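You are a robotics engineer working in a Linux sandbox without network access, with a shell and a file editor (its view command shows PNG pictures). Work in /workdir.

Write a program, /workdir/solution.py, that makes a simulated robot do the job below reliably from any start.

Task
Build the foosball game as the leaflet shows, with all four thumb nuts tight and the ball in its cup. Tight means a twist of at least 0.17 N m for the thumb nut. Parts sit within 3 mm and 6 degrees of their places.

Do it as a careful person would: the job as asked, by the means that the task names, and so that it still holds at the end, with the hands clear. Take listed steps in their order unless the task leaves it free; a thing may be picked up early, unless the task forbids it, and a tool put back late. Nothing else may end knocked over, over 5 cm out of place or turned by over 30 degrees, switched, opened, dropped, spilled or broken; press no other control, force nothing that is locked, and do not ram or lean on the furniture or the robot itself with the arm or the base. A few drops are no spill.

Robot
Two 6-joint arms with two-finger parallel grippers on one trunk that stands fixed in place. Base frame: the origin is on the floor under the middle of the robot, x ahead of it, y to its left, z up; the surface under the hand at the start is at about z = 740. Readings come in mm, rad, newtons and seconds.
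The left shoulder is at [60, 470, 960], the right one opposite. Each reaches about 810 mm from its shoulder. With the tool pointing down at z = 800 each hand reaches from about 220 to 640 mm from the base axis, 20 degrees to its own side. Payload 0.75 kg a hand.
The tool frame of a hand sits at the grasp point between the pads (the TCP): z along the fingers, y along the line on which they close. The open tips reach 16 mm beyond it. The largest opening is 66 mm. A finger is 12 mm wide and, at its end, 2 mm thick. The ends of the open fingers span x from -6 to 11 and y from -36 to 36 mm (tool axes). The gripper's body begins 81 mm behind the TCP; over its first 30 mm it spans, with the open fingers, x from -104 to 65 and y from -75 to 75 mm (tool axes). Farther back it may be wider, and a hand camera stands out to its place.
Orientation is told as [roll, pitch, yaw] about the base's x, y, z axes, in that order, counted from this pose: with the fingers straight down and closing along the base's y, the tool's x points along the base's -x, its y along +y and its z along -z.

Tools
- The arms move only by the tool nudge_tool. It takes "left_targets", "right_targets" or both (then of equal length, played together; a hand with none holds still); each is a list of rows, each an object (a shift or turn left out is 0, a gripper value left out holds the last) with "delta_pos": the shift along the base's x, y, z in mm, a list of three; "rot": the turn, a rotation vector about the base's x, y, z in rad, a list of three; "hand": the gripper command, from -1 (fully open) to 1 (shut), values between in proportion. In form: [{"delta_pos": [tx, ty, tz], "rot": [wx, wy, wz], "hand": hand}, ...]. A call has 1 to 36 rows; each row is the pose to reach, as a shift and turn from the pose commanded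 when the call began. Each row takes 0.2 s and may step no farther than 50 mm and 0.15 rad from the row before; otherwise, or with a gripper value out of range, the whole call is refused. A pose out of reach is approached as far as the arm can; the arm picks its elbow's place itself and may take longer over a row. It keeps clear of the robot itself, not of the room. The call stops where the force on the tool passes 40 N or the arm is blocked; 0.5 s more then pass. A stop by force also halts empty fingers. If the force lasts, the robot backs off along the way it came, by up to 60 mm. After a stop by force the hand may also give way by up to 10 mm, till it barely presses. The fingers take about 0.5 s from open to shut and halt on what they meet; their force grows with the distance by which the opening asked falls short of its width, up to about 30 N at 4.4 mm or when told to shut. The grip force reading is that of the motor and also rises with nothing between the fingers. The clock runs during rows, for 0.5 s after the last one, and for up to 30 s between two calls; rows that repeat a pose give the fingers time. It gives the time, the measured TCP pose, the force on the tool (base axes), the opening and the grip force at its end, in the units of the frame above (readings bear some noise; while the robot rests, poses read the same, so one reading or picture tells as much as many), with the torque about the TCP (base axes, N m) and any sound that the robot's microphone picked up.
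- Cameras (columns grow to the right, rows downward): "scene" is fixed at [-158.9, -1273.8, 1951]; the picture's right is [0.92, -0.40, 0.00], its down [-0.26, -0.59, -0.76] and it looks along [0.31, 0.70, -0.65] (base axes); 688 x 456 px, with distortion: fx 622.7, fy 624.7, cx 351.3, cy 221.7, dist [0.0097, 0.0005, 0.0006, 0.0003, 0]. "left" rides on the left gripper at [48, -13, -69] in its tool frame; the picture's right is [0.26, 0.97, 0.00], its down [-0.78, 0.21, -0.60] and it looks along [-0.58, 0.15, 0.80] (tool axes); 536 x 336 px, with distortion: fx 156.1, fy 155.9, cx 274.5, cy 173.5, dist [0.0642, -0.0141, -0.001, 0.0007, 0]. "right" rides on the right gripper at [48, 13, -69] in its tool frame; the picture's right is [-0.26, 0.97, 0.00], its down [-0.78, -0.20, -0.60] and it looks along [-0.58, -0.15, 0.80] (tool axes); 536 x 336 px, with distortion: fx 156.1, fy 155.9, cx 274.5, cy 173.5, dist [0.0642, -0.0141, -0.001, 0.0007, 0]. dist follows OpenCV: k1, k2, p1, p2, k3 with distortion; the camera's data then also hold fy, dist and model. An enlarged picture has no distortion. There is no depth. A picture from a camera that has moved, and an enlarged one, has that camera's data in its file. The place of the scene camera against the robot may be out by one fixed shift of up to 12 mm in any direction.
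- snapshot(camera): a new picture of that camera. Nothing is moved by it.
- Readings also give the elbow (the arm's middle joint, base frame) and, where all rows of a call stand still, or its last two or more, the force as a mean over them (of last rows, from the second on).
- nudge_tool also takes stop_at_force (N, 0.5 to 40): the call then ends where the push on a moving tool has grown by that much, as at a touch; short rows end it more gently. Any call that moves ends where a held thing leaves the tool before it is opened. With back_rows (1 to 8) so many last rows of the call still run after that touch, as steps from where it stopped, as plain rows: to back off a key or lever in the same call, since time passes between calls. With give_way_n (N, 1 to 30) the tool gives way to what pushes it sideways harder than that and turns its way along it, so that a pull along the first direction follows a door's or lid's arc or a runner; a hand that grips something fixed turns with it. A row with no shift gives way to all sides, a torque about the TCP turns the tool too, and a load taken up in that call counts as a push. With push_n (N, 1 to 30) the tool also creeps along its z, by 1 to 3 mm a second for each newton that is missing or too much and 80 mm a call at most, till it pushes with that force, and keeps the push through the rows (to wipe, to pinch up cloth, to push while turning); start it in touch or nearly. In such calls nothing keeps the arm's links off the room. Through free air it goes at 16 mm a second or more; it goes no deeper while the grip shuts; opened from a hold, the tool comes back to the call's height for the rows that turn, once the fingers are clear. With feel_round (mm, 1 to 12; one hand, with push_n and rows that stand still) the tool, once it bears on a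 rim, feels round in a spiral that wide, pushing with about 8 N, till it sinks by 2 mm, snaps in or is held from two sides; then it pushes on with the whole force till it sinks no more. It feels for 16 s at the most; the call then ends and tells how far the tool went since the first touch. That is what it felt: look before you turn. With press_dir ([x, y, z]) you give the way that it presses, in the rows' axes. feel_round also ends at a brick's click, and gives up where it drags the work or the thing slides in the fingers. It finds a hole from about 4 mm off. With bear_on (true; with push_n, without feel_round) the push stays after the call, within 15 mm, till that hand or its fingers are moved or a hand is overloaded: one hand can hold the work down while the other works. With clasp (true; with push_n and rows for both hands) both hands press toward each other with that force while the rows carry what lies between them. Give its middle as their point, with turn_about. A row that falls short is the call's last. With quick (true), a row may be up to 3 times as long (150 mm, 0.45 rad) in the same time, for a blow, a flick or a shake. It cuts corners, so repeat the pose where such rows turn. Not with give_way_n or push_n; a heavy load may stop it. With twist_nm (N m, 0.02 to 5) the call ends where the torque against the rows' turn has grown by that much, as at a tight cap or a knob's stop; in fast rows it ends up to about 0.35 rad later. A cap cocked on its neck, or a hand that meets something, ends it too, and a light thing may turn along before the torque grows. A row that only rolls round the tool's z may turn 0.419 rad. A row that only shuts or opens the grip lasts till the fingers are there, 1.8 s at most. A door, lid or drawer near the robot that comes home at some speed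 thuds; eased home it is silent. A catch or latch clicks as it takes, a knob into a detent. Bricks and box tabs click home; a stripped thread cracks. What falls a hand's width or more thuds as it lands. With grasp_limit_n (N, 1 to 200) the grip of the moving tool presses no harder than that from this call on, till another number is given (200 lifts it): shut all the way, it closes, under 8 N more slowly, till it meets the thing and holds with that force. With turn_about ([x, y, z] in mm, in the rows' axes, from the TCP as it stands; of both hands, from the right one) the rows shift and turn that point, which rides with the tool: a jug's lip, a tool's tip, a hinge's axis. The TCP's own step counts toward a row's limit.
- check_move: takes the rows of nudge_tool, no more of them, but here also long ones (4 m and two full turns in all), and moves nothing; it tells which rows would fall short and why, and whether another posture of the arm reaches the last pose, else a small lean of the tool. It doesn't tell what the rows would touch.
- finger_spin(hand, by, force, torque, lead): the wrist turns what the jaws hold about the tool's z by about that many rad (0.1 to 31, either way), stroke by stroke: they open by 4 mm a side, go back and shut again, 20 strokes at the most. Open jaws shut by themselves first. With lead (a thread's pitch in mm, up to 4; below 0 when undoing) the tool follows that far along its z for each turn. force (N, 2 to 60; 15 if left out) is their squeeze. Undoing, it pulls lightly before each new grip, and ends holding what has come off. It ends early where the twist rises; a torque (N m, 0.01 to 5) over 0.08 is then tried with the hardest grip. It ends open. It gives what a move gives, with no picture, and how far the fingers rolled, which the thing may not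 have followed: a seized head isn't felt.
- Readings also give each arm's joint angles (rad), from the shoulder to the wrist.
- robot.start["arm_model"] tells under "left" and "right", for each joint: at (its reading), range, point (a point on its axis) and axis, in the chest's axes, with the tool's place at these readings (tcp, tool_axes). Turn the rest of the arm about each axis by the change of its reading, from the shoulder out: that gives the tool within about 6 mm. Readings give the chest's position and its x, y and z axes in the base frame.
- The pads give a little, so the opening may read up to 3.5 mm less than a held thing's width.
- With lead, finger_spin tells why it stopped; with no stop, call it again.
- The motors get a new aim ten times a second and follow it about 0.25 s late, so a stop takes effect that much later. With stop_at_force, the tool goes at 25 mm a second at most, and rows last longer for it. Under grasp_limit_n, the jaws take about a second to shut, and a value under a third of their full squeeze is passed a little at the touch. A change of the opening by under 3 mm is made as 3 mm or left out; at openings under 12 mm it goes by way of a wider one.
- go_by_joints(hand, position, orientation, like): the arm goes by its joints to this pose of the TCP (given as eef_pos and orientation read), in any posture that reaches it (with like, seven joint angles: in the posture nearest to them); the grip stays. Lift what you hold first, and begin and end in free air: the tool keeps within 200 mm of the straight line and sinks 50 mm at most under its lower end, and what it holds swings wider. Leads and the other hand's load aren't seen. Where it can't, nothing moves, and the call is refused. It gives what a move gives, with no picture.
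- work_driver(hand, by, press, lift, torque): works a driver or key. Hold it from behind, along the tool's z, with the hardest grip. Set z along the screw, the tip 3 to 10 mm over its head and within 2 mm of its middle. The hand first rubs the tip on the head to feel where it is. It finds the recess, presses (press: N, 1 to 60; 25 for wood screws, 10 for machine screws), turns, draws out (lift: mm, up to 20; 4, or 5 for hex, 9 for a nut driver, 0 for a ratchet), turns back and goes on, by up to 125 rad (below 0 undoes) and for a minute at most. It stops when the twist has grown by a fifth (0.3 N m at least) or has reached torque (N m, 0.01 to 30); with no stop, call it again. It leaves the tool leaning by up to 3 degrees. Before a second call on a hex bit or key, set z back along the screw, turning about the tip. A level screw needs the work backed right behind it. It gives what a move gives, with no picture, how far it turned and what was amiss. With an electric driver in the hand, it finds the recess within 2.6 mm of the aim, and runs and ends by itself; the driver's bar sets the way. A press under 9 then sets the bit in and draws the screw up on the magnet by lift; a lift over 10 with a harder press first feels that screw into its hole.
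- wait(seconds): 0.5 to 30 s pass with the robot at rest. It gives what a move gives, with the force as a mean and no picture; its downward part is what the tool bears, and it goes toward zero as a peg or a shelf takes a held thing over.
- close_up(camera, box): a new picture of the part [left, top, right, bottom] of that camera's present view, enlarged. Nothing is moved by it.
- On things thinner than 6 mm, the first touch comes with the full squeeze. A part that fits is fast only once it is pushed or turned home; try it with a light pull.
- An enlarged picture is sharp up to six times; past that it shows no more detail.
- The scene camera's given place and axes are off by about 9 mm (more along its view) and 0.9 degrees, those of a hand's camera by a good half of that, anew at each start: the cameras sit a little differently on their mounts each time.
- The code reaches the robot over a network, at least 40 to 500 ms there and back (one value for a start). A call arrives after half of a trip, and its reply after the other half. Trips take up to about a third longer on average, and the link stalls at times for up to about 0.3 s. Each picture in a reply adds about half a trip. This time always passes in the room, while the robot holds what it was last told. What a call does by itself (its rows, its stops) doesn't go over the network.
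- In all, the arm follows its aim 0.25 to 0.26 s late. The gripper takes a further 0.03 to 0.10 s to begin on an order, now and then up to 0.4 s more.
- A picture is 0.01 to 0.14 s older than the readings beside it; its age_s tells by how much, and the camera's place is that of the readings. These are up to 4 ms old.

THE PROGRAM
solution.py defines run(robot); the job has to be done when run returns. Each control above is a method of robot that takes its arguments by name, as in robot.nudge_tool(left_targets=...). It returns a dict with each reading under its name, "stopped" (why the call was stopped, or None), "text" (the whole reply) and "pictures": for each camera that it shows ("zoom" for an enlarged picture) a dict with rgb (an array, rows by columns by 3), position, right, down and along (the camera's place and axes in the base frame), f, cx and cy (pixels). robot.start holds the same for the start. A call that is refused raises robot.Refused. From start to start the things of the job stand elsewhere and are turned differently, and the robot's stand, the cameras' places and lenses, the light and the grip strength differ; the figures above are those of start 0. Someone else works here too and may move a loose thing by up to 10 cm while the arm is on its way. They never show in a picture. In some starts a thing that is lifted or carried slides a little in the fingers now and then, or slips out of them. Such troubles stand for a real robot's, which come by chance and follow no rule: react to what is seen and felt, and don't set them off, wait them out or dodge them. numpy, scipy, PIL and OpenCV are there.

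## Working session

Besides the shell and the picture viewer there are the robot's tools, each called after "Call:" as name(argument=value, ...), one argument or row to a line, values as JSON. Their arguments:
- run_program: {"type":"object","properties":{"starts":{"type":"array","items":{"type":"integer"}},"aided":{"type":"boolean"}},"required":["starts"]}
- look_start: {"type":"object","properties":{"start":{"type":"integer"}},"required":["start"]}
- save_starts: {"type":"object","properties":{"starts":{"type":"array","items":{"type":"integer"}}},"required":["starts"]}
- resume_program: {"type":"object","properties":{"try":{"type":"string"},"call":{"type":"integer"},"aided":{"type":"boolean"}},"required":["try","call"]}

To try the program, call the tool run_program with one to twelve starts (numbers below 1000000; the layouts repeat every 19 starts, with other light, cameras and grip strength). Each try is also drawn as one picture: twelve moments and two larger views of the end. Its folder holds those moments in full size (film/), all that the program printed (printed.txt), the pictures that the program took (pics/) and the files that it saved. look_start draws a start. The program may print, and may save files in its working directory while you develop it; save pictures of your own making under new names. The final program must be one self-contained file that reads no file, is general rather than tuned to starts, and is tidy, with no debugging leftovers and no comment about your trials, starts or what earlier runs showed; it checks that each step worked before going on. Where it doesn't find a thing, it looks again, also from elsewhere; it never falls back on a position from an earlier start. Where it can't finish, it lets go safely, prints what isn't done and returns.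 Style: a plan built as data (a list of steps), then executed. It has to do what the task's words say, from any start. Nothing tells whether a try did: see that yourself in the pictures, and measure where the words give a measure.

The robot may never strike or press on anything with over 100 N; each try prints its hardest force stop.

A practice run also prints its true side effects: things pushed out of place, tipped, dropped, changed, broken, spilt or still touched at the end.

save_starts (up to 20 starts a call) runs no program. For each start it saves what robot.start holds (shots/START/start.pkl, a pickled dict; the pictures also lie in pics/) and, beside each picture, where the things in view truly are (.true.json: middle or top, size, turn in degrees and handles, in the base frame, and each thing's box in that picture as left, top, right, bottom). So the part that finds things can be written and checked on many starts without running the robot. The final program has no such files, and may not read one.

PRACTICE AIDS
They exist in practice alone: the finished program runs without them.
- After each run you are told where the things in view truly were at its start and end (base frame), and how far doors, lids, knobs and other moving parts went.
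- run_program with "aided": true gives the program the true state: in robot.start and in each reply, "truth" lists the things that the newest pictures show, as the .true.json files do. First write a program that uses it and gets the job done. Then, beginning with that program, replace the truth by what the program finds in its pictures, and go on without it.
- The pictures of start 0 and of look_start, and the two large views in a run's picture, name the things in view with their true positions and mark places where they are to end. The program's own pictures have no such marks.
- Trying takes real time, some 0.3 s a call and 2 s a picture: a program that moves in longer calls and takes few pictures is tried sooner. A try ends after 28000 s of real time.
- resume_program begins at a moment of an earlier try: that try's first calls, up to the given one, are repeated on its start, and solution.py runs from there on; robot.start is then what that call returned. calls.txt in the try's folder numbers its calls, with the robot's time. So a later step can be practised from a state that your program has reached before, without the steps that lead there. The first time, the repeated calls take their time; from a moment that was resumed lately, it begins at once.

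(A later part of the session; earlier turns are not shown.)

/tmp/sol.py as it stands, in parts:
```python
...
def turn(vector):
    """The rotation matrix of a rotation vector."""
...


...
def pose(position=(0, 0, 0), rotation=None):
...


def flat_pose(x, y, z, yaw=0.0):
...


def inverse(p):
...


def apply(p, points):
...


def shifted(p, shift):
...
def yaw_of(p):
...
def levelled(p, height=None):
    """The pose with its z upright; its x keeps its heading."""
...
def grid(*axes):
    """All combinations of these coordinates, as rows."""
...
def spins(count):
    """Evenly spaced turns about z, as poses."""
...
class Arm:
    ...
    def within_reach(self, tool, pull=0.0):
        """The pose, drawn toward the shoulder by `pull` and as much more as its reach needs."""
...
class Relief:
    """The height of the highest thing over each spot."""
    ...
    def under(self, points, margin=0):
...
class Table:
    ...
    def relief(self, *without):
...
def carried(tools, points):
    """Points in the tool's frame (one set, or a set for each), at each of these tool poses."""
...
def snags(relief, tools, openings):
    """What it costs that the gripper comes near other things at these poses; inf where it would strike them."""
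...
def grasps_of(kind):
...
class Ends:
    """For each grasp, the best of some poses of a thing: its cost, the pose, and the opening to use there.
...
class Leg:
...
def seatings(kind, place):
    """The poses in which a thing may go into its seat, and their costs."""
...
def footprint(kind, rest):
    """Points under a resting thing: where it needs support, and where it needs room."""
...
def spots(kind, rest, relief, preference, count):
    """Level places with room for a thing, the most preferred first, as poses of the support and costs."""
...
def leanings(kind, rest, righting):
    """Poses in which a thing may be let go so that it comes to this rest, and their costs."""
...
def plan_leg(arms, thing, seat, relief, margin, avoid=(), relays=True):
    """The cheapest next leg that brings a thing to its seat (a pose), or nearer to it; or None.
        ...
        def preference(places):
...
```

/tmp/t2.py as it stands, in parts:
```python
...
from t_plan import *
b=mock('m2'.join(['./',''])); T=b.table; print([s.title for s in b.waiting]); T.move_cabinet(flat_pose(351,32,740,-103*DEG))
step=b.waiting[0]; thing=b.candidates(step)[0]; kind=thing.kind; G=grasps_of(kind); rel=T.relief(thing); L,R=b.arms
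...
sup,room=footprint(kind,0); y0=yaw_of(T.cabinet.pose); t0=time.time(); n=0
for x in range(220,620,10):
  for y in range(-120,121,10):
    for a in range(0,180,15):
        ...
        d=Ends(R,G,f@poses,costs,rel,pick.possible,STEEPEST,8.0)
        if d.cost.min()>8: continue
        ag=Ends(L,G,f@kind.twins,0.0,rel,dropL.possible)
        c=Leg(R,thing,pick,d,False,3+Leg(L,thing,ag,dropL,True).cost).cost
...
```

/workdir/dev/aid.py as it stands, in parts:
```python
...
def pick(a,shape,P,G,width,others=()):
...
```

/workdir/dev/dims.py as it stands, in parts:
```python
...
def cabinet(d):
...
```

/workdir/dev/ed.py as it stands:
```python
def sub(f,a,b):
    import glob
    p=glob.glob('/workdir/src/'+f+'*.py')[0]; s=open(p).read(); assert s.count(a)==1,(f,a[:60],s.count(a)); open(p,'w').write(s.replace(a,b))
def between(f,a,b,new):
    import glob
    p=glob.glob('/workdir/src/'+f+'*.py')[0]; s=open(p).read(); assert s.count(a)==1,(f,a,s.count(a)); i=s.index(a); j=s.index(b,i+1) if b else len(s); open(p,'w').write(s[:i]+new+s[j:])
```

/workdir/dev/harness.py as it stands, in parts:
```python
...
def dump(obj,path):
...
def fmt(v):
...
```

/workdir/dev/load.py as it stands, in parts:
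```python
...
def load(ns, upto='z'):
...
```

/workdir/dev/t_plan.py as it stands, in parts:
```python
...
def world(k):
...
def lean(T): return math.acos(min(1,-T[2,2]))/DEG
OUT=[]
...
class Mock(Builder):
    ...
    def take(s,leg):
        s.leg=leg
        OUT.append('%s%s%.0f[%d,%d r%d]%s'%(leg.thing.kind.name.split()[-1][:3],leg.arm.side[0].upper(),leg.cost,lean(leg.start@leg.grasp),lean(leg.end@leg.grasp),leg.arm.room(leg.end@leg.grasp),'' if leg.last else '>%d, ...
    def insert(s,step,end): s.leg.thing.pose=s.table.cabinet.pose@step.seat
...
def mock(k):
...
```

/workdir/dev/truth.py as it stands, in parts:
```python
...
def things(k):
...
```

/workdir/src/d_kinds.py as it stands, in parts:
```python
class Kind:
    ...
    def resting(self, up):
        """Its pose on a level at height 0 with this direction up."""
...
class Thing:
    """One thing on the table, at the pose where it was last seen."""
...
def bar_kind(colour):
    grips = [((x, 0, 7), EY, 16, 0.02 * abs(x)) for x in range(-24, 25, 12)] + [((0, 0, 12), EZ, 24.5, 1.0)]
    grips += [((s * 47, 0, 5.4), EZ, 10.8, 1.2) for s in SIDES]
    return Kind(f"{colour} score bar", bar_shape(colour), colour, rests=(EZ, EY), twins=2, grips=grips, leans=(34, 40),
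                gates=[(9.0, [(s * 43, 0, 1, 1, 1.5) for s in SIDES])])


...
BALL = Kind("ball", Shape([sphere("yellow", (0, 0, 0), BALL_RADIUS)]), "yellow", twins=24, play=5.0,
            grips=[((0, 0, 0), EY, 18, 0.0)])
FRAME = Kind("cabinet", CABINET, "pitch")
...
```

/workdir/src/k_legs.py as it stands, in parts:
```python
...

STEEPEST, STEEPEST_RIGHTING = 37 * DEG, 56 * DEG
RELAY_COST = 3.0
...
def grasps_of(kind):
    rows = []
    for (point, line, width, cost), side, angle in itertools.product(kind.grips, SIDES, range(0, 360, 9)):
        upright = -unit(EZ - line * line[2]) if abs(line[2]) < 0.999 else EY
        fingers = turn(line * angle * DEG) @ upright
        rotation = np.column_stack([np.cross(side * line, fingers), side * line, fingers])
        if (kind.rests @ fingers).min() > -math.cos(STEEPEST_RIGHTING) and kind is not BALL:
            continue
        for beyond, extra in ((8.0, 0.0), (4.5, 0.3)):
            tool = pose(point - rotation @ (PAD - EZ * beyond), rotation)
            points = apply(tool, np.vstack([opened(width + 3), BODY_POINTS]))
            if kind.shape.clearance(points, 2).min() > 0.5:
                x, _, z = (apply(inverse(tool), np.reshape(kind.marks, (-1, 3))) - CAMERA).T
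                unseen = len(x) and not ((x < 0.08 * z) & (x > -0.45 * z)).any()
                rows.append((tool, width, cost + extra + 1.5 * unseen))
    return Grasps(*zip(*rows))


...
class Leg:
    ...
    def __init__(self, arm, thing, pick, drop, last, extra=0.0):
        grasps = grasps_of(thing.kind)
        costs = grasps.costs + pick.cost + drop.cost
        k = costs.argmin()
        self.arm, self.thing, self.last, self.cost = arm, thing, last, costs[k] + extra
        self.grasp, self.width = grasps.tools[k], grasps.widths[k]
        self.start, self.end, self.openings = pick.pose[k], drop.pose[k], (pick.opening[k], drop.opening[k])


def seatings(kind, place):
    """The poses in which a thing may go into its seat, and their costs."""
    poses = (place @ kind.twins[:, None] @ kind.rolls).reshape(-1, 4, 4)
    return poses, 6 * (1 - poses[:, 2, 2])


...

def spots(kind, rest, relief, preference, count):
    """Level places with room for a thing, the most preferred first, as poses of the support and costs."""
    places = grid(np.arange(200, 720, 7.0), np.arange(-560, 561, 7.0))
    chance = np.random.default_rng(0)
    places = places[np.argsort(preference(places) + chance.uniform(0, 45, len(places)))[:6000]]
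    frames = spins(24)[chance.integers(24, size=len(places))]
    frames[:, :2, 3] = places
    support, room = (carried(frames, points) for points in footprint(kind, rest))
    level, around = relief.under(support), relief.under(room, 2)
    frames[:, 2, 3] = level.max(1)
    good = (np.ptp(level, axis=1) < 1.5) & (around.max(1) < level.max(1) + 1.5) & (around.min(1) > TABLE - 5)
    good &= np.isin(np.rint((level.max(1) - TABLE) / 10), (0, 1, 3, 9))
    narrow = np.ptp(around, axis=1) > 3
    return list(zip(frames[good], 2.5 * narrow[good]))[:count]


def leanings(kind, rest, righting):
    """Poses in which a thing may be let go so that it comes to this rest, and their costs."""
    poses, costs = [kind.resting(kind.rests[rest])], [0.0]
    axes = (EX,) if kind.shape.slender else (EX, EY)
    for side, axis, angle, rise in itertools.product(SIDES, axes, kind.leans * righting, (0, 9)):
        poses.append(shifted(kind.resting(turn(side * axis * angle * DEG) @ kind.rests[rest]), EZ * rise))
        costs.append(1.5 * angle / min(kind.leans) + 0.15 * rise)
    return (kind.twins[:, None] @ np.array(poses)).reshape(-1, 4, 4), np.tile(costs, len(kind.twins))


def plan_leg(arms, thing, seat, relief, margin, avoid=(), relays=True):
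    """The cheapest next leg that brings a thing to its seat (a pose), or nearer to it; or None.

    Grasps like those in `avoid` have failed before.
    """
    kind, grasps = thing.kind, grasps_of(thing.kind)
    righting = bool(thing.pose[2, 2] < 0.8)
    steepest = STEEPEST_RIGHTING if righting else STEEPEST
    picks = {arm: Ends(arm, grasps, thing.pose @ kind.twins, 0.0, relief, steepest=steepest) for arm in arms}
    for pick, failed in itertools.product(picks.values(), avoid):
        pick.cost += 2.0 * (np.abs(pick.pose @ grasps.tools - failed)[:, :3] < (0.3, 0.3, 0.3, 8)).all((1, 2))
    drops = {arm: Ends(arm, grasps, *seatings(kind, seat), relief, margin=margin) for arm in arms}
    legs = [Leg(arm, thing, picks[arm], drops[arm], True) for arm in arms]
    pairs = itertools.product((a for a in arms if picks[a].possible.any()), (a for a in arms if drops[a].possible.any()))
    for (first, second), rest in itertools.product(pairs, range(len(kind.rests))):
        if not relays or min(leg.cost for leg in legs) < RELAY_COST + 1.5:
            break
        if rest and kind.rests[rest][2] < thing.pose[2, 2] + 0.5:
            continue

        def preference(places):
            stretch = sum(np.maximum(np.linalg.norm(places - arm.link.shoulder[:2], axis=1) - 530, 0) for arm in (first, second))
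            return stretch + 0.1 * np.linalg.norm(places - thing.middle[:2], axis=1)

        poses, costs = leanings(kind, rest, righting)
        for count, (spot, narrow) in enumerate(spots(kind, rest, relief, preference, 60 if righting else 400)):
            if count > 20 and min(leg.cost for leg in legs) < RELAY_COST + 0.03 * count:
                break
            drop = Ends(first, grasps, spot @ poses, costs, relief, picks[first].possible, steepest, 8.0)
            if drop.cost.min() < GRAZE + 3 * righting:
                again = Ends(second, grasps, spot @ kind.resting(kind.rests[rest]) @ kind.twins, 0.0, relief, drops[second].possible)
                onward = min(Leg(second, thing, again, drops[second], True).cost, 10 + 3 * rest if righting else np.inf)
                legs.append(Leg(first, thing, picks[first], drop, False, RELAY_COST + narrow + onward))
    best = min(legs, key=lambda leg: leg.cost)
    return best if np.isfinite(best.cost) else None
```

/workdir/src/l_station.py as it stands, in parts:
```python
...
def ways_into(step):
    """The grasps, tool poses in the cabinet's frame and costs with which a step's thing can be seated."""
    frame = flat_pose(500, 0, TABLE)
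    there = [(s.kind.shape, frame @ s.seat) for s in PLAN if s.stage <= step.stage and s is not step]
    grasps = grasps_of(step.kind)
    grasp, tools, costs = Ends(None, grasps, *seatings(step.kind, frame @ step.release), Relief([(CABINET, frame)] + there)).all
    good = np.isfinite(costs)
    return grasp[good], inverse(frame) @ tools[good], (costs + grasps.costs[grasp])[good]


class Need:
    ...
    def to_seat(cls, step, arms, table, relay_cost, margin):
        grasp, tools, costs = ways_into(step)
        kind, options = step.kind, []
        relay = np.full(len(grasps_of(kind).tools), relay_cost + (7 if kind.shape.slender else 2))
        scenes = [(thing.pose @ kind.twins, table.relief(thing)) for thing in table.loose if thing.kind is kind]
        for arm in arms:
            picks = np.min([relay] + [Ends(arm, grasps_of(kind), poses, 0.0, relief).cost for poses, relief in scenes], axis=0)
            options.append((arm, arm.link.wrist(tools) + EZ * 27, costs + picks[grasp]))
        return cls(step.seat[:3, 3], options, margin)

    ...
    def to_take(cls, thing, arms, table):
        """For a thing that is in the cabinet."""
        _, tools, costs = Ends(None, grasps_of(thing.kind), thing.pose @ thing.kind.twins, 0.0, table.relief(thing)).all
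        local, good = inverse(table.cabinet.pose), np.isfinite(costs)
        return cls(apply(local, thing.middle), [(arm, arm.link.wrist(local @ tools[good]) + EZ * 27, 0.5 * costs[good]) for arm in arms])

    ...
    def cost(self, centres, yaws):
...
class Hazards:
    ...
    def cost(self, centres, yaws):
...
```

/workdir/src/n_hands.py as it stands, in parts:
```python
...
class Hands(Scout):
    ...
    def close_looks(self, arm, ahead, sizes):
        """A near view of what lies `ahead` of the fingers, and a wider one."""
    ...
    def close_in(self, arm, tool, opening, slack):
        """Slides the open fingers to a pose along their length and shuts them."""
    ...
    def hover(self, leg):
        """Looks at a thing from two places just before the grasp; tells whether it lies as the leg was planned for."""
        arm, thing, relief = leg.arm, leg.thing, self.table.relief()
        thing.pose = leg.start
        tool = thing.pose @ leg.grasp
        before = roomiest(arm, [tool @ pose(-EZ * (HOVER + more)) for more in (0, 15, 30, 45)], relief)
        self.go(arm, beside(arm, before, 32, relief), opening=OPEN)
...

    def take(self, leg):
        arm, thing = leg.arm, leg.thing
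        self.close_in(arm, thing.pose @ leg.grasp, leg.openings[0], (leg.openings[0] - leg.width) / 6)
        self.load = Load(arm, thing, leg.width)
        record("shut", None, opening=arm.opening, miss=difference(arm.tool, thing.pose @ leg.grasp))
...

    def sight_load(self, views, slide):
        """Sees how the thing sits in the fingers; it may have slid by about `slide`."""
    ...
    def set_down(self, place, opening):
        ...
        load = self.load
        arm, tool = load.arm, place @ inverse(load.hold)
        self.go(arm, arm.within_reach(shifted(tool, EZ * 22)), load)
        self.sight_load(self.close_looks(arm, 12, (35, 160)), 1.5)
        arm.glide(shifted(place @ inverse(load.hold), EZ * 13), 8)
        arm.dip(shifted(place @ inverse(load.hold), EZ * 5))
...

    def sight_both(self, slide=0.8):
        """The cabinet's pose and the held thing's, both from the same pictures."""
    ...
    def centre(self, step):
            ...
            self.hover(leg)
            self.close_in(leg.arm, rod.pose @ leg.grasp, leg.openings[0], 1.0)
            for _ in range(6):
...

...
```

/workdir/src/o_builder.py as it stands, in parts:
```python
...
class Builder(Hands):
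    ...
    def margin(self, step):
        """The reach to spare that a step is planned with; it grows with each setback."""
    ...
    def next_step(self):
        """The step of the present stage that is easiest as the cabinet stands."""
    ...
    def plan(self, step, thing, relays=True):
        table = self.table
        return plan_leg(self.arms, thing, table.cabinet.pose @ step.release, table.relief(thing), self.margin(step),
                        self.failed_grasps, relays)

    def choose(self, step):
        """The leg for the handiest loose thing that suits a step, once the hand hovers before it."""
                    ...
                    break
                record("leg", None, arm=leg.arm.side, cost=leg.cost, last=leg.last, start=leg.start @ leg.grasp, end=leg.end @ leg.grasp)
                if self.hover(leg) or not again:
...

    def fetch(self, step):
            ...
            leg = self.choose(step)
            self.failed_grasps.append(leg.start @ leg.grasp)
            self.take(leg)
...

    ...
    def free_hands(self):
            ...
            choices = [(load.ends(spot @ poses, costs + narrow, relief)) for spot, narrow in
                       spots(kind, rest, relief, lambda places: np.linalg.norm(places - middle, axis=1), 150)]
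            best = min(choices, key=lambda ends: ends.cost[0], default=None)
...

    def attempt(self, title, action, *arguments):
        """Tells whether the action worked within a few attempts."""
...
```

```bash
cd /workdir; export OMP_NUM_THREADS=1 OPENBLAS_NUM_THREADS=1; python3 - <<'E'
s=open('/tmp/t2.py').read()
s=s.replace("        if d.cost.min()>8: continue\n","        ag=Ends(L,G,f@kind.twins,0.0,rel); M[(x,y)]=max(M.get((x,y),0),1+(d.cost.min()<8)+2*(ag.cost.min()<8))\n        if d.cost.min()>8: continue\n").replace("res=[]","res=[]; M={}").replace("range(-120,121,10)","range(-200,201,10)")
s+="for x in range(220,620,20): print(x,''.join(' .RLB'[M.get((x,y),0)] for y in range(200,-201,-10)))\n"
open('/tmp/t2.py','w').write(s)
E
python3 /tmp/t2.py | sed 's/np.float64//g'
```

```text
['blue score bar', 'ball in its cup']
1.8660593639263795e-15 0.9331199999999997 94
3851 29.027726888656616 0 []
220                               ...........
240                                          
260                                        RR
280                                        RR
300                                          
320                                          
340                   .    ..                
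360           ..    .L                     RR
380                                       RRR
400                                      RRRR
420                                      RRRR
440                                       RRR
460 ..                                      R
480 LLLL                   ..        RR      
500 LLLLLLL.LL         .......RRRRR  RR      
520 LLLLLLLLLLL....    ..RRRRRRRRRRRRRR      
540 LLLLLLLLLLL..LL......RRRRRRRRRRRRRRR     
560 LLLLLLLLLLLLLLLLLLL....RRRRRRRRRRRRR     
580 LLLLLLLLLLLLLLLLLLLL....RRRRRRRRRRRRR    
600 LLLLLLLLLLLLLLLLLL........RRRRRRRRRRRRRRR
```

```bash
cd /workdir; export OMP_NUM_THREADS=1 OPENBLAS_NUM_THREADS=1; cat > /tmp/t3.py <<'E'
import sys; sys.path.insert(0,'/workdir/dev')
from t_plan import *
b=mock('038_start12/ck88'); T=b.table
while len(b.done)<13:
    step=b.next_step(); b.attempt(step.title,b.carry_out,step)
b.__class__=Builder; b.leg=None; H.dump(b,'/workdir/runs/m12.pkl')
E
python3 /tmp/t3.py;  sed "s/'m2'/'m12'/; s/T.move_cabinet(flat_pose(351,32,740,-103\*DEG))/print(H.fmt(T.cabinet.pose),T.edge,[(t.kind.name,H.fmt(t.pose)) for t in T.fixtures+T.loose])/; s/range(220,620,10)/range(340,620,10)/; s/range(220,620,20)/range(340,620,20)/" /tmp/t2.py > /tmp/t4.py; python3 /tmp/t4.py | sed 's/np.float64//g'
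```

```text
['blue score bar', 'ball in its cup']
(423.0,156.0,740.0|89 t0) ((340.0), (1.1102230246251565e-16)) [('leaflet', '(804.2,89.3,742.0|-1 t0)'), ('rack', '(557.0,479.9,736.9|-1 t1)'), ('tray', '(558.5,-174.5,739.0|-0 t0)'), ('ball', '(693.2,-213.8,755.8|-8 t0)'), ('blue score bar', '(649.1,-216.9,747.1|-90 t0)')]
inf 0.0 180
2015 5.812981605529785 0 []
340                                          
360                           ....L..LLL.....
380                             .............
400                         ..               
420     ..     ..           ..     ......    
440                         ..     .......   
460                         ..          . .  
480                        ...         ...   
500                      .....     ..........
520                     ......    ...........
540                     ......  .............
560         .          .......  .............
580     . .......     ........  .............
600 LLL.......................    ...........
```

```bash
cd /workdir; export OMP_NUM_THREADS=1 OPENBLAS_NUM_THREADS=1; cat > /tmp/e5.py <<'E'
import sys; sys.path.insert(0,'/workdir/dev')
from ed import *
sub('d_','''    grips = [((x, 0, 7), EY, 16, 0.02 * abs(x)) for x in range(-24, 25, 12)] + [((0, 0, 12), EZ, 24.5, 1.0)]
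    grips += [((s * 47, 0, 5.4), EZ, 10.8, 1.2) for s in SIDES]''','''    grips = [((x, 0, 7), EY, 16, 0.02 * abs(x)) for x in range(-24, 25, 12)] + [((x, 0, 8.6), EY, 16, 0.6) for x in (-18, 0, 18)]
    grips += [((0, 0, 12), EZ, 24.5, 1.0)] + [((s * 47, 0, 5.4), EZ, 10.8, 1.2) for s in SIDES]''')
between('k_','''        self.grasp, self.width = grasps''','''def seatings(''','''        self.grasp, self.width, self.openings = grasps.tools[k], grasps.widths[k], (pick.opening[k], drop.opening[k])
        self.start, self.taking, self.end = thing.pose, inverse(thing.pose) @ pick.pose[k], drop.pose[k]

    @property
    def tool(self):
        """Where the hand has to be to take the thing as it lies now."""
        return self.thing.pose @ self.taking @ self.grasp


def takings(thing):
    """The poses that a thing may have once the fingers are shut on it, and their costs.

    Fingers that come a little askew to its flat sides turn it square to them.
    """
    kind = thing.kind
    middle, cants = pose(kind.grips[0][0] * EZ), (0, -9, 9, -16, 16) if len(kind.rolls) == 1 and len(kind.twins) < 3 else (0,)
    poses = np.array([thing.pose @ middle @ pose(rotation=turn(EX * cant * DEG)) @ inverse(middle) for cant in cants])
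    return (poses[:, None] @ kind.twins).reshape(-1, 4, 4), np.repeat(0.25 * np.abs(cants), len(kind.twins))


''')
sub('k_','''Ends(arm, grasps, thing.pose @ kind.twins, 0.0, relief, steepest=steepest)''','''Ends(arm, grasps, *takings(thing), relief, steepest=steepest)''')
sub('k_','''                again = Ends(second, grasps, spot @ kind.resting(kind.rests[rest]) @ kind.twins, 0.0, relief, drops[second].possible)
                onward = min(Leg(second, thing, again, drops[second], True).cost, 10 + 3 * rest if righting else np.inf)''','''                there = Thing(kind, spot @ kind.resting(kind.rests[rest]))
                again = Ends(second, grasps, *takings(there), relief, drops[second].possible)
                onward = min(Leg(second, there, again, drops[second], True).cost, 10 + 3 * rest if righting else np.inf)''')
between('k_','''def spots(''','''def leanings(''','''def spots(kind, rest, relief, cabinet, preference, count):
    """Level places with room for a thing, the most preferred first, as poses of the support and costs."""
    places = grid(np.arange(200, 720, 7.0), np.arange(-560, 561, 7.0))
    chance = np.random.default_rng(0)
    places = places[np.argsort(preference(places) + chance.uniform(0, 45, len(places)))[:6000]]
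    frames = levelled(cabinet) @ np.vstack([spins(24), spins(4), spins(4), spins(4)])[chance.integers(36, size=len(places))]
    frames[:, :2, 3] = places
    support, room = (carried(frames, points) for points in footprint(kind, rest))
    level, around = relief.under(support), relief.under(room, 2)
    frames[:, 2, 3] = level.max(1)
    good = (np.ptp(level, axis=1) < 1.5) & (around.max(1) < level.max(1) + 1.5) & (around.min(1) > TABLE - 5)
    good &= np.isin(np.rint((level.max(1) - TABLE) / 10), (0, 1, 3, 9))
    narrow = np.ptp(around, axis=1) > 3
    perches = [(cabinet @ step.seat @ pose(EZ * RAIL_HEIGHT), 4.0) for step in PLAN if step.kind is RAIL and kind in BARS.values()]
    perches = [perch for perch in perches if abs(relief.gap(apply(perch[0], footprint(kind, 0)[0]))) < 1.5 and not rest]
    return perches + list(zip(frames[good], 2.5 * narrow[good]))[:count]


''')
sub('k_','''def plan_leg(arms, thing, seat, relief, margin, avoid=(), relays=True):
    """The cheapest next leg that brings a thing to its seat (a pose), or nearer to it; or None.''','''def plan_leg(arms, table, thing, step, margin, avoid=(), relays=True):
    """The cheapest next leg that brings a thing to a step's seat, or nearer to it; or None.''')
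sub('k_','''    kind, grasps = thing.kind, grasps_of(thing.kind)
''','''    kind, grasps, relief, cabinet = thing.kind, grasps_of(thing.kind), table.relief(thing), table.cabinet.pose
''')
sub('k_','''*seatings(kind, seat), relief, margin''','''*seatings(kind, cabinet @ step.release), relief, margin''')
sub('k_','''spots(kind, rest, relief, preference, 60 if righting else 400)''','''spots(kind, rest, relief, cabinet, preference, 100 if righting else 700)''')
between('o_','''        table = self.table
        return plan_leg(''','''    def choose(''','''        return plan_leg(self.arms, self.table, thing, step, self.margin(step), self.failed_grasps, relays)

''')
sub('o_','''spots(kind, rest, relief, lambda''','''spots(kind, rest, relief, self.table.cabinet.pose, lambda''')
sub('o_','''start=leg.start @ leg.grasp,''','''start=leg.tool,''')
sub('o_','''self.failed_grasps.append(leg.start @ leg.grasp)''','''self.failed_grasps.append(leg.tool)''')
sub('l_','''        scenes = [(thing.pose @ kind.twins, table.relief(thing))''','''        scenes = [(*takings(thing), table.relief(thing))''')
sub('l_','''Ends(arm, grasps_of(kind), poses, 0.0, relief).cost for poses, relief in scenes]''','''Ends(arm, grasps_of(kind), *scene).cost for scene in scenes]''')
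sub('l_','''Ends(None, grasps_of(thing.kind), thing.pose @ thing.kind.twins, 0.0, table''','''Ends(None, grasps_of(thing.kind), *takings(thing), table''')
sub('n_','''        arm, thing, relief = leg.arm, leg.thing, self.table.relief()
        thing.pose = leg.start
        tool = thing.pose @ leg.grasp
''','''        arm, thing, tool, relief = leg.arm, leg.thing, leg.tool, self.table.relief()
''')
sub('n_','''        self.close_in(arm, thing.pose @ leg.grasp, leg.openings[0], (leg.openings[0] - leg.width) / 6)
''','''        self.close_in(arm, leg.tool, leg.openings[0], (leg.openings[0] - leg.width) / 6)
        thing.pose = thing.pose @ leg.taking
''')
sub('n_','''rod.pose @ leg.grasp, leg.openings''','''leg.tool, leg.openings''')
# set_down: on the cabinet, aim by the cabinet as seen
sub('n_','''        arm, tool = load.arm, place @ inverse(load.hold)
        self.go(arm, arm.within_reach(shifted(tool, EZ * 22)), load)
        self.sight_load(self.close_looks(arm, 12, (35, 160)), 1.5)
''','''        arm, local = load.arm, inverse(self.table.cabinet.pose) @ place
        self.go(arm, arm.within_reach(shifted(place, EZ * 22) @ inverse(load.hold)), load)
        if place[2, 3] > TABLE + WALL_TOP:
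            place = self.sight_both(1.5) @ local
        else:
            self.sight_load(self.close_looks(arm, 12, (35, 160)), 1.5)
''')
s=open('/workdir/dev/t_plan.py').read().replace('lean(leg.start@leg.grasp)','lean(leg.tool)')
open('/workdir/dev/t_plan.py','w').write(s)
E
python3 /tmp/e5.py; cat > /tmp/t5.py <<'E'
import sys; sys.path.insert(0,'/workdir/dev')
from t_plan import *
for k in range(14):
    T,arms=world(k); out=[]
    for t in T.loose:
        rel=T.relief(*T.loose); G=grasps_of(t.kind); st=STEEPEST_RIGHTING if t.pose[2,2]<.8 else STEEPEST
        c=min((G.costs+Ends(a,G,*takings(t),rel,steepest=st).cost).min() for a in arms)
        if c>1.5: out.append('%s(%d,%d,%d|%d)=%.1f'%(t.kind.name,*t.pose[:3,3],yaw_of(t.pose)/DEG,c))
    print(k,'cab(%d,%d|%d)'%(*T.cabinet.pose[:2,3],yaw_of(T.cabinet.pose)/DEG),' '.join(out))
E
python3 /tmp/t5.py
```

```text
0 cab(446,-19|-179) 
1 cab(469,14|-16) 
2 cab(454,16|175) 
3 cab(468,-50|7) 
4 cab(479,-65|170) 
5 cab(546,6|-178) 
6 cab(437,65|8) 
7 cab(433,-17|-90) 
8 cab(459,-69|-95) 
9 cab(599,-78|174) ball(687,-451,749|151)=5.8
10 cab(547,-65|-88) red score bar(478,-502,740|179)=6.0
11 cab(451,11|-177) 
12 cab(574,125|-10) blue score bar(647,-212,748|91)=3.9 ball(694,-209,758|-89)=inf
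13 cab(467,-56|-172) 
```

```bash
cd /workdir; export OMP_NUM_THREADS=1 OPENBLAS_NUM_THREADS=1; cat > /tmp/t6.py <<'E'
import sys; sys.path.insert(0,'/workdir/dev')
from t_plan import *
for k in (12,9,10):
    T,arms=world(k); a=arms[1]; t=[t for t in T.loose if t.kind is (BALL if k!=10 else BARS['red'])][0]; rel=T.relief(t); G=grasps_of(t.kind)
    tools=(takings(t)[0][:,None]@G.tools).reshape(-1,4,4); tilt=np.degrees(np.arccos(-tools[:,2,2].clip(-1,1))); W=np.tile(G.widths,len(takings(t)[0]))
    room=np.minimum(a.room(tools),a.room(pose(EZ*30)@tools)+3); sn=np.minimum(snags(rel,tools,W+11),snags(rel,tools,W+5))
    print(k,H.fmt(t.pose),[(f.kind.name,H.fmt(f.pose)) for f in T.fixtures if f.kind is TRAY],[x['centre'] for x in things(k) if 'ball' in x['name']])
    for d in range(0,60,9):
        m=abs(tilt-d)<1
        if m.any(): print(' ',d,'room %.0f'%room[m].max(),'snag',sn[m&(room>0)].min(initial=99),sn[m].min())
E
python3 /tmp/t6.py; grep -h "ball" runs/038_start9/log.txt | grep -v "seated\|TRUTH" | cut -c1-150 | tail -8; grep -h " leg " runs/038_start9/log.txt | tail -2
```

```text
12 (694.0,-209.0,758.0|-89 t0) [('tray', '(558.0,-174.0,740.0|0 t0)')] [[572.0, 112.0, 791.0], [694.0, -209.0, 758.0]]
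  0 room -26 snag 99.0 0.0
  9 room -27 snag 99.0 0.25
  18 room -28 snag 99.0 0.25
  27 room 3 snag 99.0 0.85
  36 room 20 snag 99.0 0.85
  45 room 21 snag 2.65 0.85
  54 room 20 snag 10.65 0.85
9 (687.0,-451.0,749.0|151 t0) [('tray', '(547.0,-332.0,740.0|0 t0)')] [[601.0, -65.0, 791.0], [687.0, -451.0, 749.0]]
  0 room -28 snag 99.0 0.25
  9 room 2 snag 99.0 0.85
  18 room 25 snag 99.0 0.85
  27 room 38 snag 10.65 0.25
  36 room 38 snag 2.65 0.25
  45 room 31 snag 2.65 0.25
  54 room 24 snag 2.65 0.25
10 (478.0,-502.0,740.0|179 t0) [('tray', '(500.0,-379.0,740.0|0 t0)')] [[534.0, -66.0, 791.0], [554.0, -457.0, 757.0]]
  0 room 77 snag 10.65 10.65
  9 room 85 snag 2.65 2.65
  18 room 82 snag 10.65 10.65
  27 room 55 snag 10.65 10.65
  36 room 37 snag 10.65 10.65
  45 room 18 snag 99.0 10.65
  54 room -1 snag 99.0 inf
c1091 t1564 found kind=ball quality=0.82 pose=(668.3,-452.9,762.4|-7 t0)
c1504 t2191 #424 kept kind=ball quality=0.045 at=(667.0,-453.8,762.4|-7 t0)
c1504 t2191 #425 refound kind=ball quality=0.95 at=(684.2,-454.8,736.1|-8 t0)
c1506 t2194 #426 ball share=0.93 count=36.00 at=(682.8,-454.5,750.8|-128 t0)
c1515 t2204 #427 ball share=0.94 count=25.00 at=(681.6,-454.6,768.7|-127 t2)
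c1518 t2209 #428 ball share=0.85 count=25.00 at=(460.1,-112.7,832.8|-130 t0)
c1521 t2211 #430 ball share=0.91 count=25.00 at=(461.2,-114.9,822.2|-130 t0)
c1533 t2222 #434 ball share=0.76 count=106.00 at=(462.5,-116.3,807.5|-129 t0)
c1467 t2141 leg arm=right cost=1.96 last=True start=(642.2,-394.5,764.8|-180 t18) end=(619.8,-150.4,837.4|-130 t18)
c1504 t2191 leg arm=right cost=3.97 last=True start=(678.7,-460.9,758.0|52 t27) end=(458.0,-122.3,819.4|50 t27)
```

```bash
cd /workdir; export OMP_NUM_THREADS=1 OPENBLAS_NUM_THREADS=1; cat > /tmp/e6.py <<'E'
import sys; sys.path.insert(0,'/workdir/dev')
from ed import *
sub('d_','''grips=[((0, 0, 0), EY, 18, 0.0)])''','''grips=[((0, 0, 0), EY, 18, 0.0), ((0, 0, 2.3), EY, 18, 2.0)])''')
sub('k_','''STEEPEST, STEEPEST_RIGHTING = 37 * DEG, 56 * DEG''','''STEEP, STEEPEST, STEEPEST_RIGHTING = 37 * DEG, 46 * DEG, 56 * DEG''')
sub('k_','''-math.cos(STEEPEST_RIGHTING) and kind is not BALL:''','''-math.cos(STEEPEST_RIGHTING):''')
sub('l_','''    grasp, tools, costs = Ends(None, grasps, *seatings(step.kind, frame @ step.release), Relief([(CABINET, frame)] + there)).all''','''    relief = Relief([(CABINET, frame)] + there)
    grasp, tools, costs = Ends(None, grasps, *seatings(step.kind, frame @ step.release), relief, steepest=STEEP).all''')
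E
python3 /tmp/e6.py; python3 /tmp/t5.py | grep =;  (timeout 540 python3 dev/t_plan.py 038_start12/ck88,038_start9/ck87,038_start2/ck62,038_start6/ck87 > /tmp/p1.txt 2>&1 &) ; timeout 540 python3 dev/t_plan.py 1,10,038_start0/ck87,038_start8/ck87,4,3 > /tmp/p2.txt 2>&1; sleep 5; cat /tmp/p1.txt /tmp/p2.txt | sed 's/rodL[0-2]\[[^]]*\] //g; s/[a-z]*[LR][012]\[[^]]*\] /./g; s/!![a-z: ]* can bring a/!!/g; s/ to its seat//g'
```

```text
9 cab(599,-78|174) ball(687,-451,749|151)=5.8
10 cab(547,-65|-88) red score bar(478,-502,740|179)=6.0
12 cab(574,125|-10) blue score bar(647,-212,748|91)=3.9 ball(694,-209,758|-89)=4.0
038_start12/ck88 (576,121|-10) TOW5/21>(423,156|89) .goaR4[0,0 r62]>368,-56,0 .raiR4[26,26 r13] raiR7[0,0 r62]>354,-147,0 raiL3[27,27 r83] .nutR4[0,0 r52]>354,-42,0 .nutR5[20,27 r25]>368,-56,0 .nutR4[0,0 r55]>368,-63,0 .!tight2 .TOW1/1>(427,185|90) barR8[12,9 r60]>368,-35,0 .balR12[27,27 r44]>354,-28,9 balL4[9,9 r18] left 0 155s
038_start9/ck87 (599,-79|173) TOW8/23>(435,-23|-95) .goaR4[0,0 r29]>410,-28,28 .rodL3[27,34 r26] .....TOW1/3>(435,43|-89) nutR5[11,45 r6] .TOW3/7>(466,-44|-76) barR4[36,36 r22] balR4[17,18 r64] left 0 185s
038_start2/ck62 (458,15|175) TOW2/7>(366,28|144) ...TOW7/22>(356,50|-101) ...TOW2/12>(389,17|-37) .nutR3[35,36 r29] ..balR3[17,18 r43] left 0 126s
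1 (469,14|-16) TOW2/4>(398,26|-12) .TOW5/16>(357,44|-89) ......nutR7[30,15 r72]>256,-287,5 nutR3[11,45 r28] .TOW6/14>(384,16|-61) barR3[26,26 r22] .left 0 130s
10 (547,-65|-88) TOW2/8>(378,-29|-89) .goaR4[0,0 r58]>347,-21,28 ......nutR7[14,42 r63]>543,-525,5 ..barR13[8,0 r46]>375,-28,28 ..left 0 80s
038_start0/ck87 (445,-21|-179) TOW2/6>(382,33|155) ...TOW1/6>(383,-59|-171) ......TOW2/6>(364,-119|178) .balR4[7,8 r18] left 0 72s
038_start8/ck87 (463,-68|-95) TOW1/6>(377,-70|-64) .goaR6[44,45 r57] TOW1/2>(370,-28|-74) rodL3[23,31 r20] .......barR3[27,26 r26] .left 0 68s
4 (479,-65|170) TOW2/5>(394,-25|178) .TOW5/15>(367,-26|104) .rodL3[17,31 r23] .......TOW4/12>(341,-69|90) ..left 0 109s
3 (468,-50|7) TOW2/5>(397,-27|0) .goaR5[36,36 r12] .......barR3[26,26 r18] .left 0 76s
```

```bash
cd /workdir; export OMP_NUM_THREADS=1 OPENBLAS_NUM_THREADS=1; cat > /tmp/t7.py <<'E'
import sys; sys.path.insert(0,'/workdir/dev')
from t_plan import *
def go(ck,kind,x,y,z,yaw,rest):
    b=mock(ck); T=b.table; OUT[:]=[]; t0=time.time()
    step=[s for s in b.waiting if s.kind is kind][0]; t=[t for t in T.loose if t.kind is kind][0]
    for o in [o for o in T.loose if o.kind is kind and o is not t]: T.loose.remove(o)
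    f=flat_pose(x,y,z,yaw*DEG); t.pose=(T.cabinet.pose@f if z<700 else f)@kind.resting(kind.rests[rest])
    b.attempt('',b.carry_out,step); print(kind.name,x,y,z,yaw,' '.join(OUT)[:330],'%ds'%(time.time()-t0),flush=True)
if sys.argv[1]=='0':
  for c in ((300,-130,740,20),(420,-470,740,100),(400,-330,748,80)): go('038_start0/ck435',RAIL,*c,1)
  go('038_start0/ck435',NUT,0,30,28,0,3)
else:
  for c in ((300,-200,740,20),(430,-350,748,100),(0,0,28,90),(560,-150,740,60)): go('038_start0/ck1070',BARS['red'],*c,1)
E
python3 /tmp/t7.py 0 > /tmp/p1.txt 2>&1 & python3 /tmp/t7.py 1 2>&1 | tail; wait; tail /tmp/p1.txt
```

```text
red score bar 300 -200 740 20 !!o hand can bring a red score bar to its seat !!o hand can bring a red score bar to its seat !!o hand can bring a red score bar to its seat !!o hand can bring a red score bar to its seat !!o hand can bring a red score bar to its seat !!o hand can bring a red score bar to its seat !!o hand can bring a red score bar to its seat 7s
red score bar 430 -350 748 100 TOW1/2>(386,-100|174) barR11[0,50 r42]>396,-343,22 barR1[9,8 r27] 17s
red score bar 0 0 28 90 TOW1/1>(384,-126|-178) barR27[16,50 r78]>396,-343,22 barR1[9,9 r27] 7s
red score bar 560 -150 740 60 barR14[8,50 r77]>396,-343,22 barR0[0,0 r34] 11s
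rail 300 -130 740 20 raiR18[8,44 r58]>480,-525,15 raiR3[27,27 r13] 6s
rail 420 -470 740 100 TOW2/6>(383,-121|-178) raiR10[0,44 r53]>473,-511,15 raiR1[0,0 r41] 26s
rail 400 -330 748 80 TOW1/2>(387,1|170) raiR19[0,44 r26]>487,-147,15 !!: no hand can bring a rail to its seat TOW1/1>(382,29|168) !!: no hand can bring a rail to its seat TOW4/8>(356,9|-156) raiR3[9,9 r21] 27s
thumb nut 0 30 28 0 TOW1/1>(386,-1|-179) !!: no hand can bring a thumb nut to its seat !!: no hand can bring a thumb nut to its seat !!: no hand can bring a thumb nut to its seat !!: no hand can bring a thumb nut to its seat !!: no hand can bring a thumb nut to its seat !!: no hand can bring a thumb nut to its seat !!: no hand can bring a thumb nut 35s
```

```bash
cd /workdir && ls && wc -l src/*.py && cat dev/stub.py
```

```text
dev
pics
runs
shots
solution.py
src
start0
   131 src/a_geometry.py
   172 src/b_solids.py
   112 src/c_parts.py
   140 src/d_kinds.py
   246 src/e_vision.py
   232 src/f_finding.py
    63 src/g_kinematics.py
   269 src/h_arm.py
   106 src/i_calibration.py
   187 src/j_table.py
   173 src/k_legs.py
   158 src/l_station.py
   232 src/m_scout.py
   431 src/n_hands.py
   162 src/o_builder.py
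  2814 total
import sys; sys.path.insert(0,'/workdir/dev')
import harness as H, builtins
H.F.print=lambda t: builtins.print(t.replace('; the commanded pose is now the measured one','').replace('stopped in row','row')[:110])
def hook(tag,x):
    if tag=='trouble':
        hook.n=getattr(hook,'n',0)+1
        if hook.n>=8: raise H.Stop()
def run(robot): H.main(robot,hook=hook)
```

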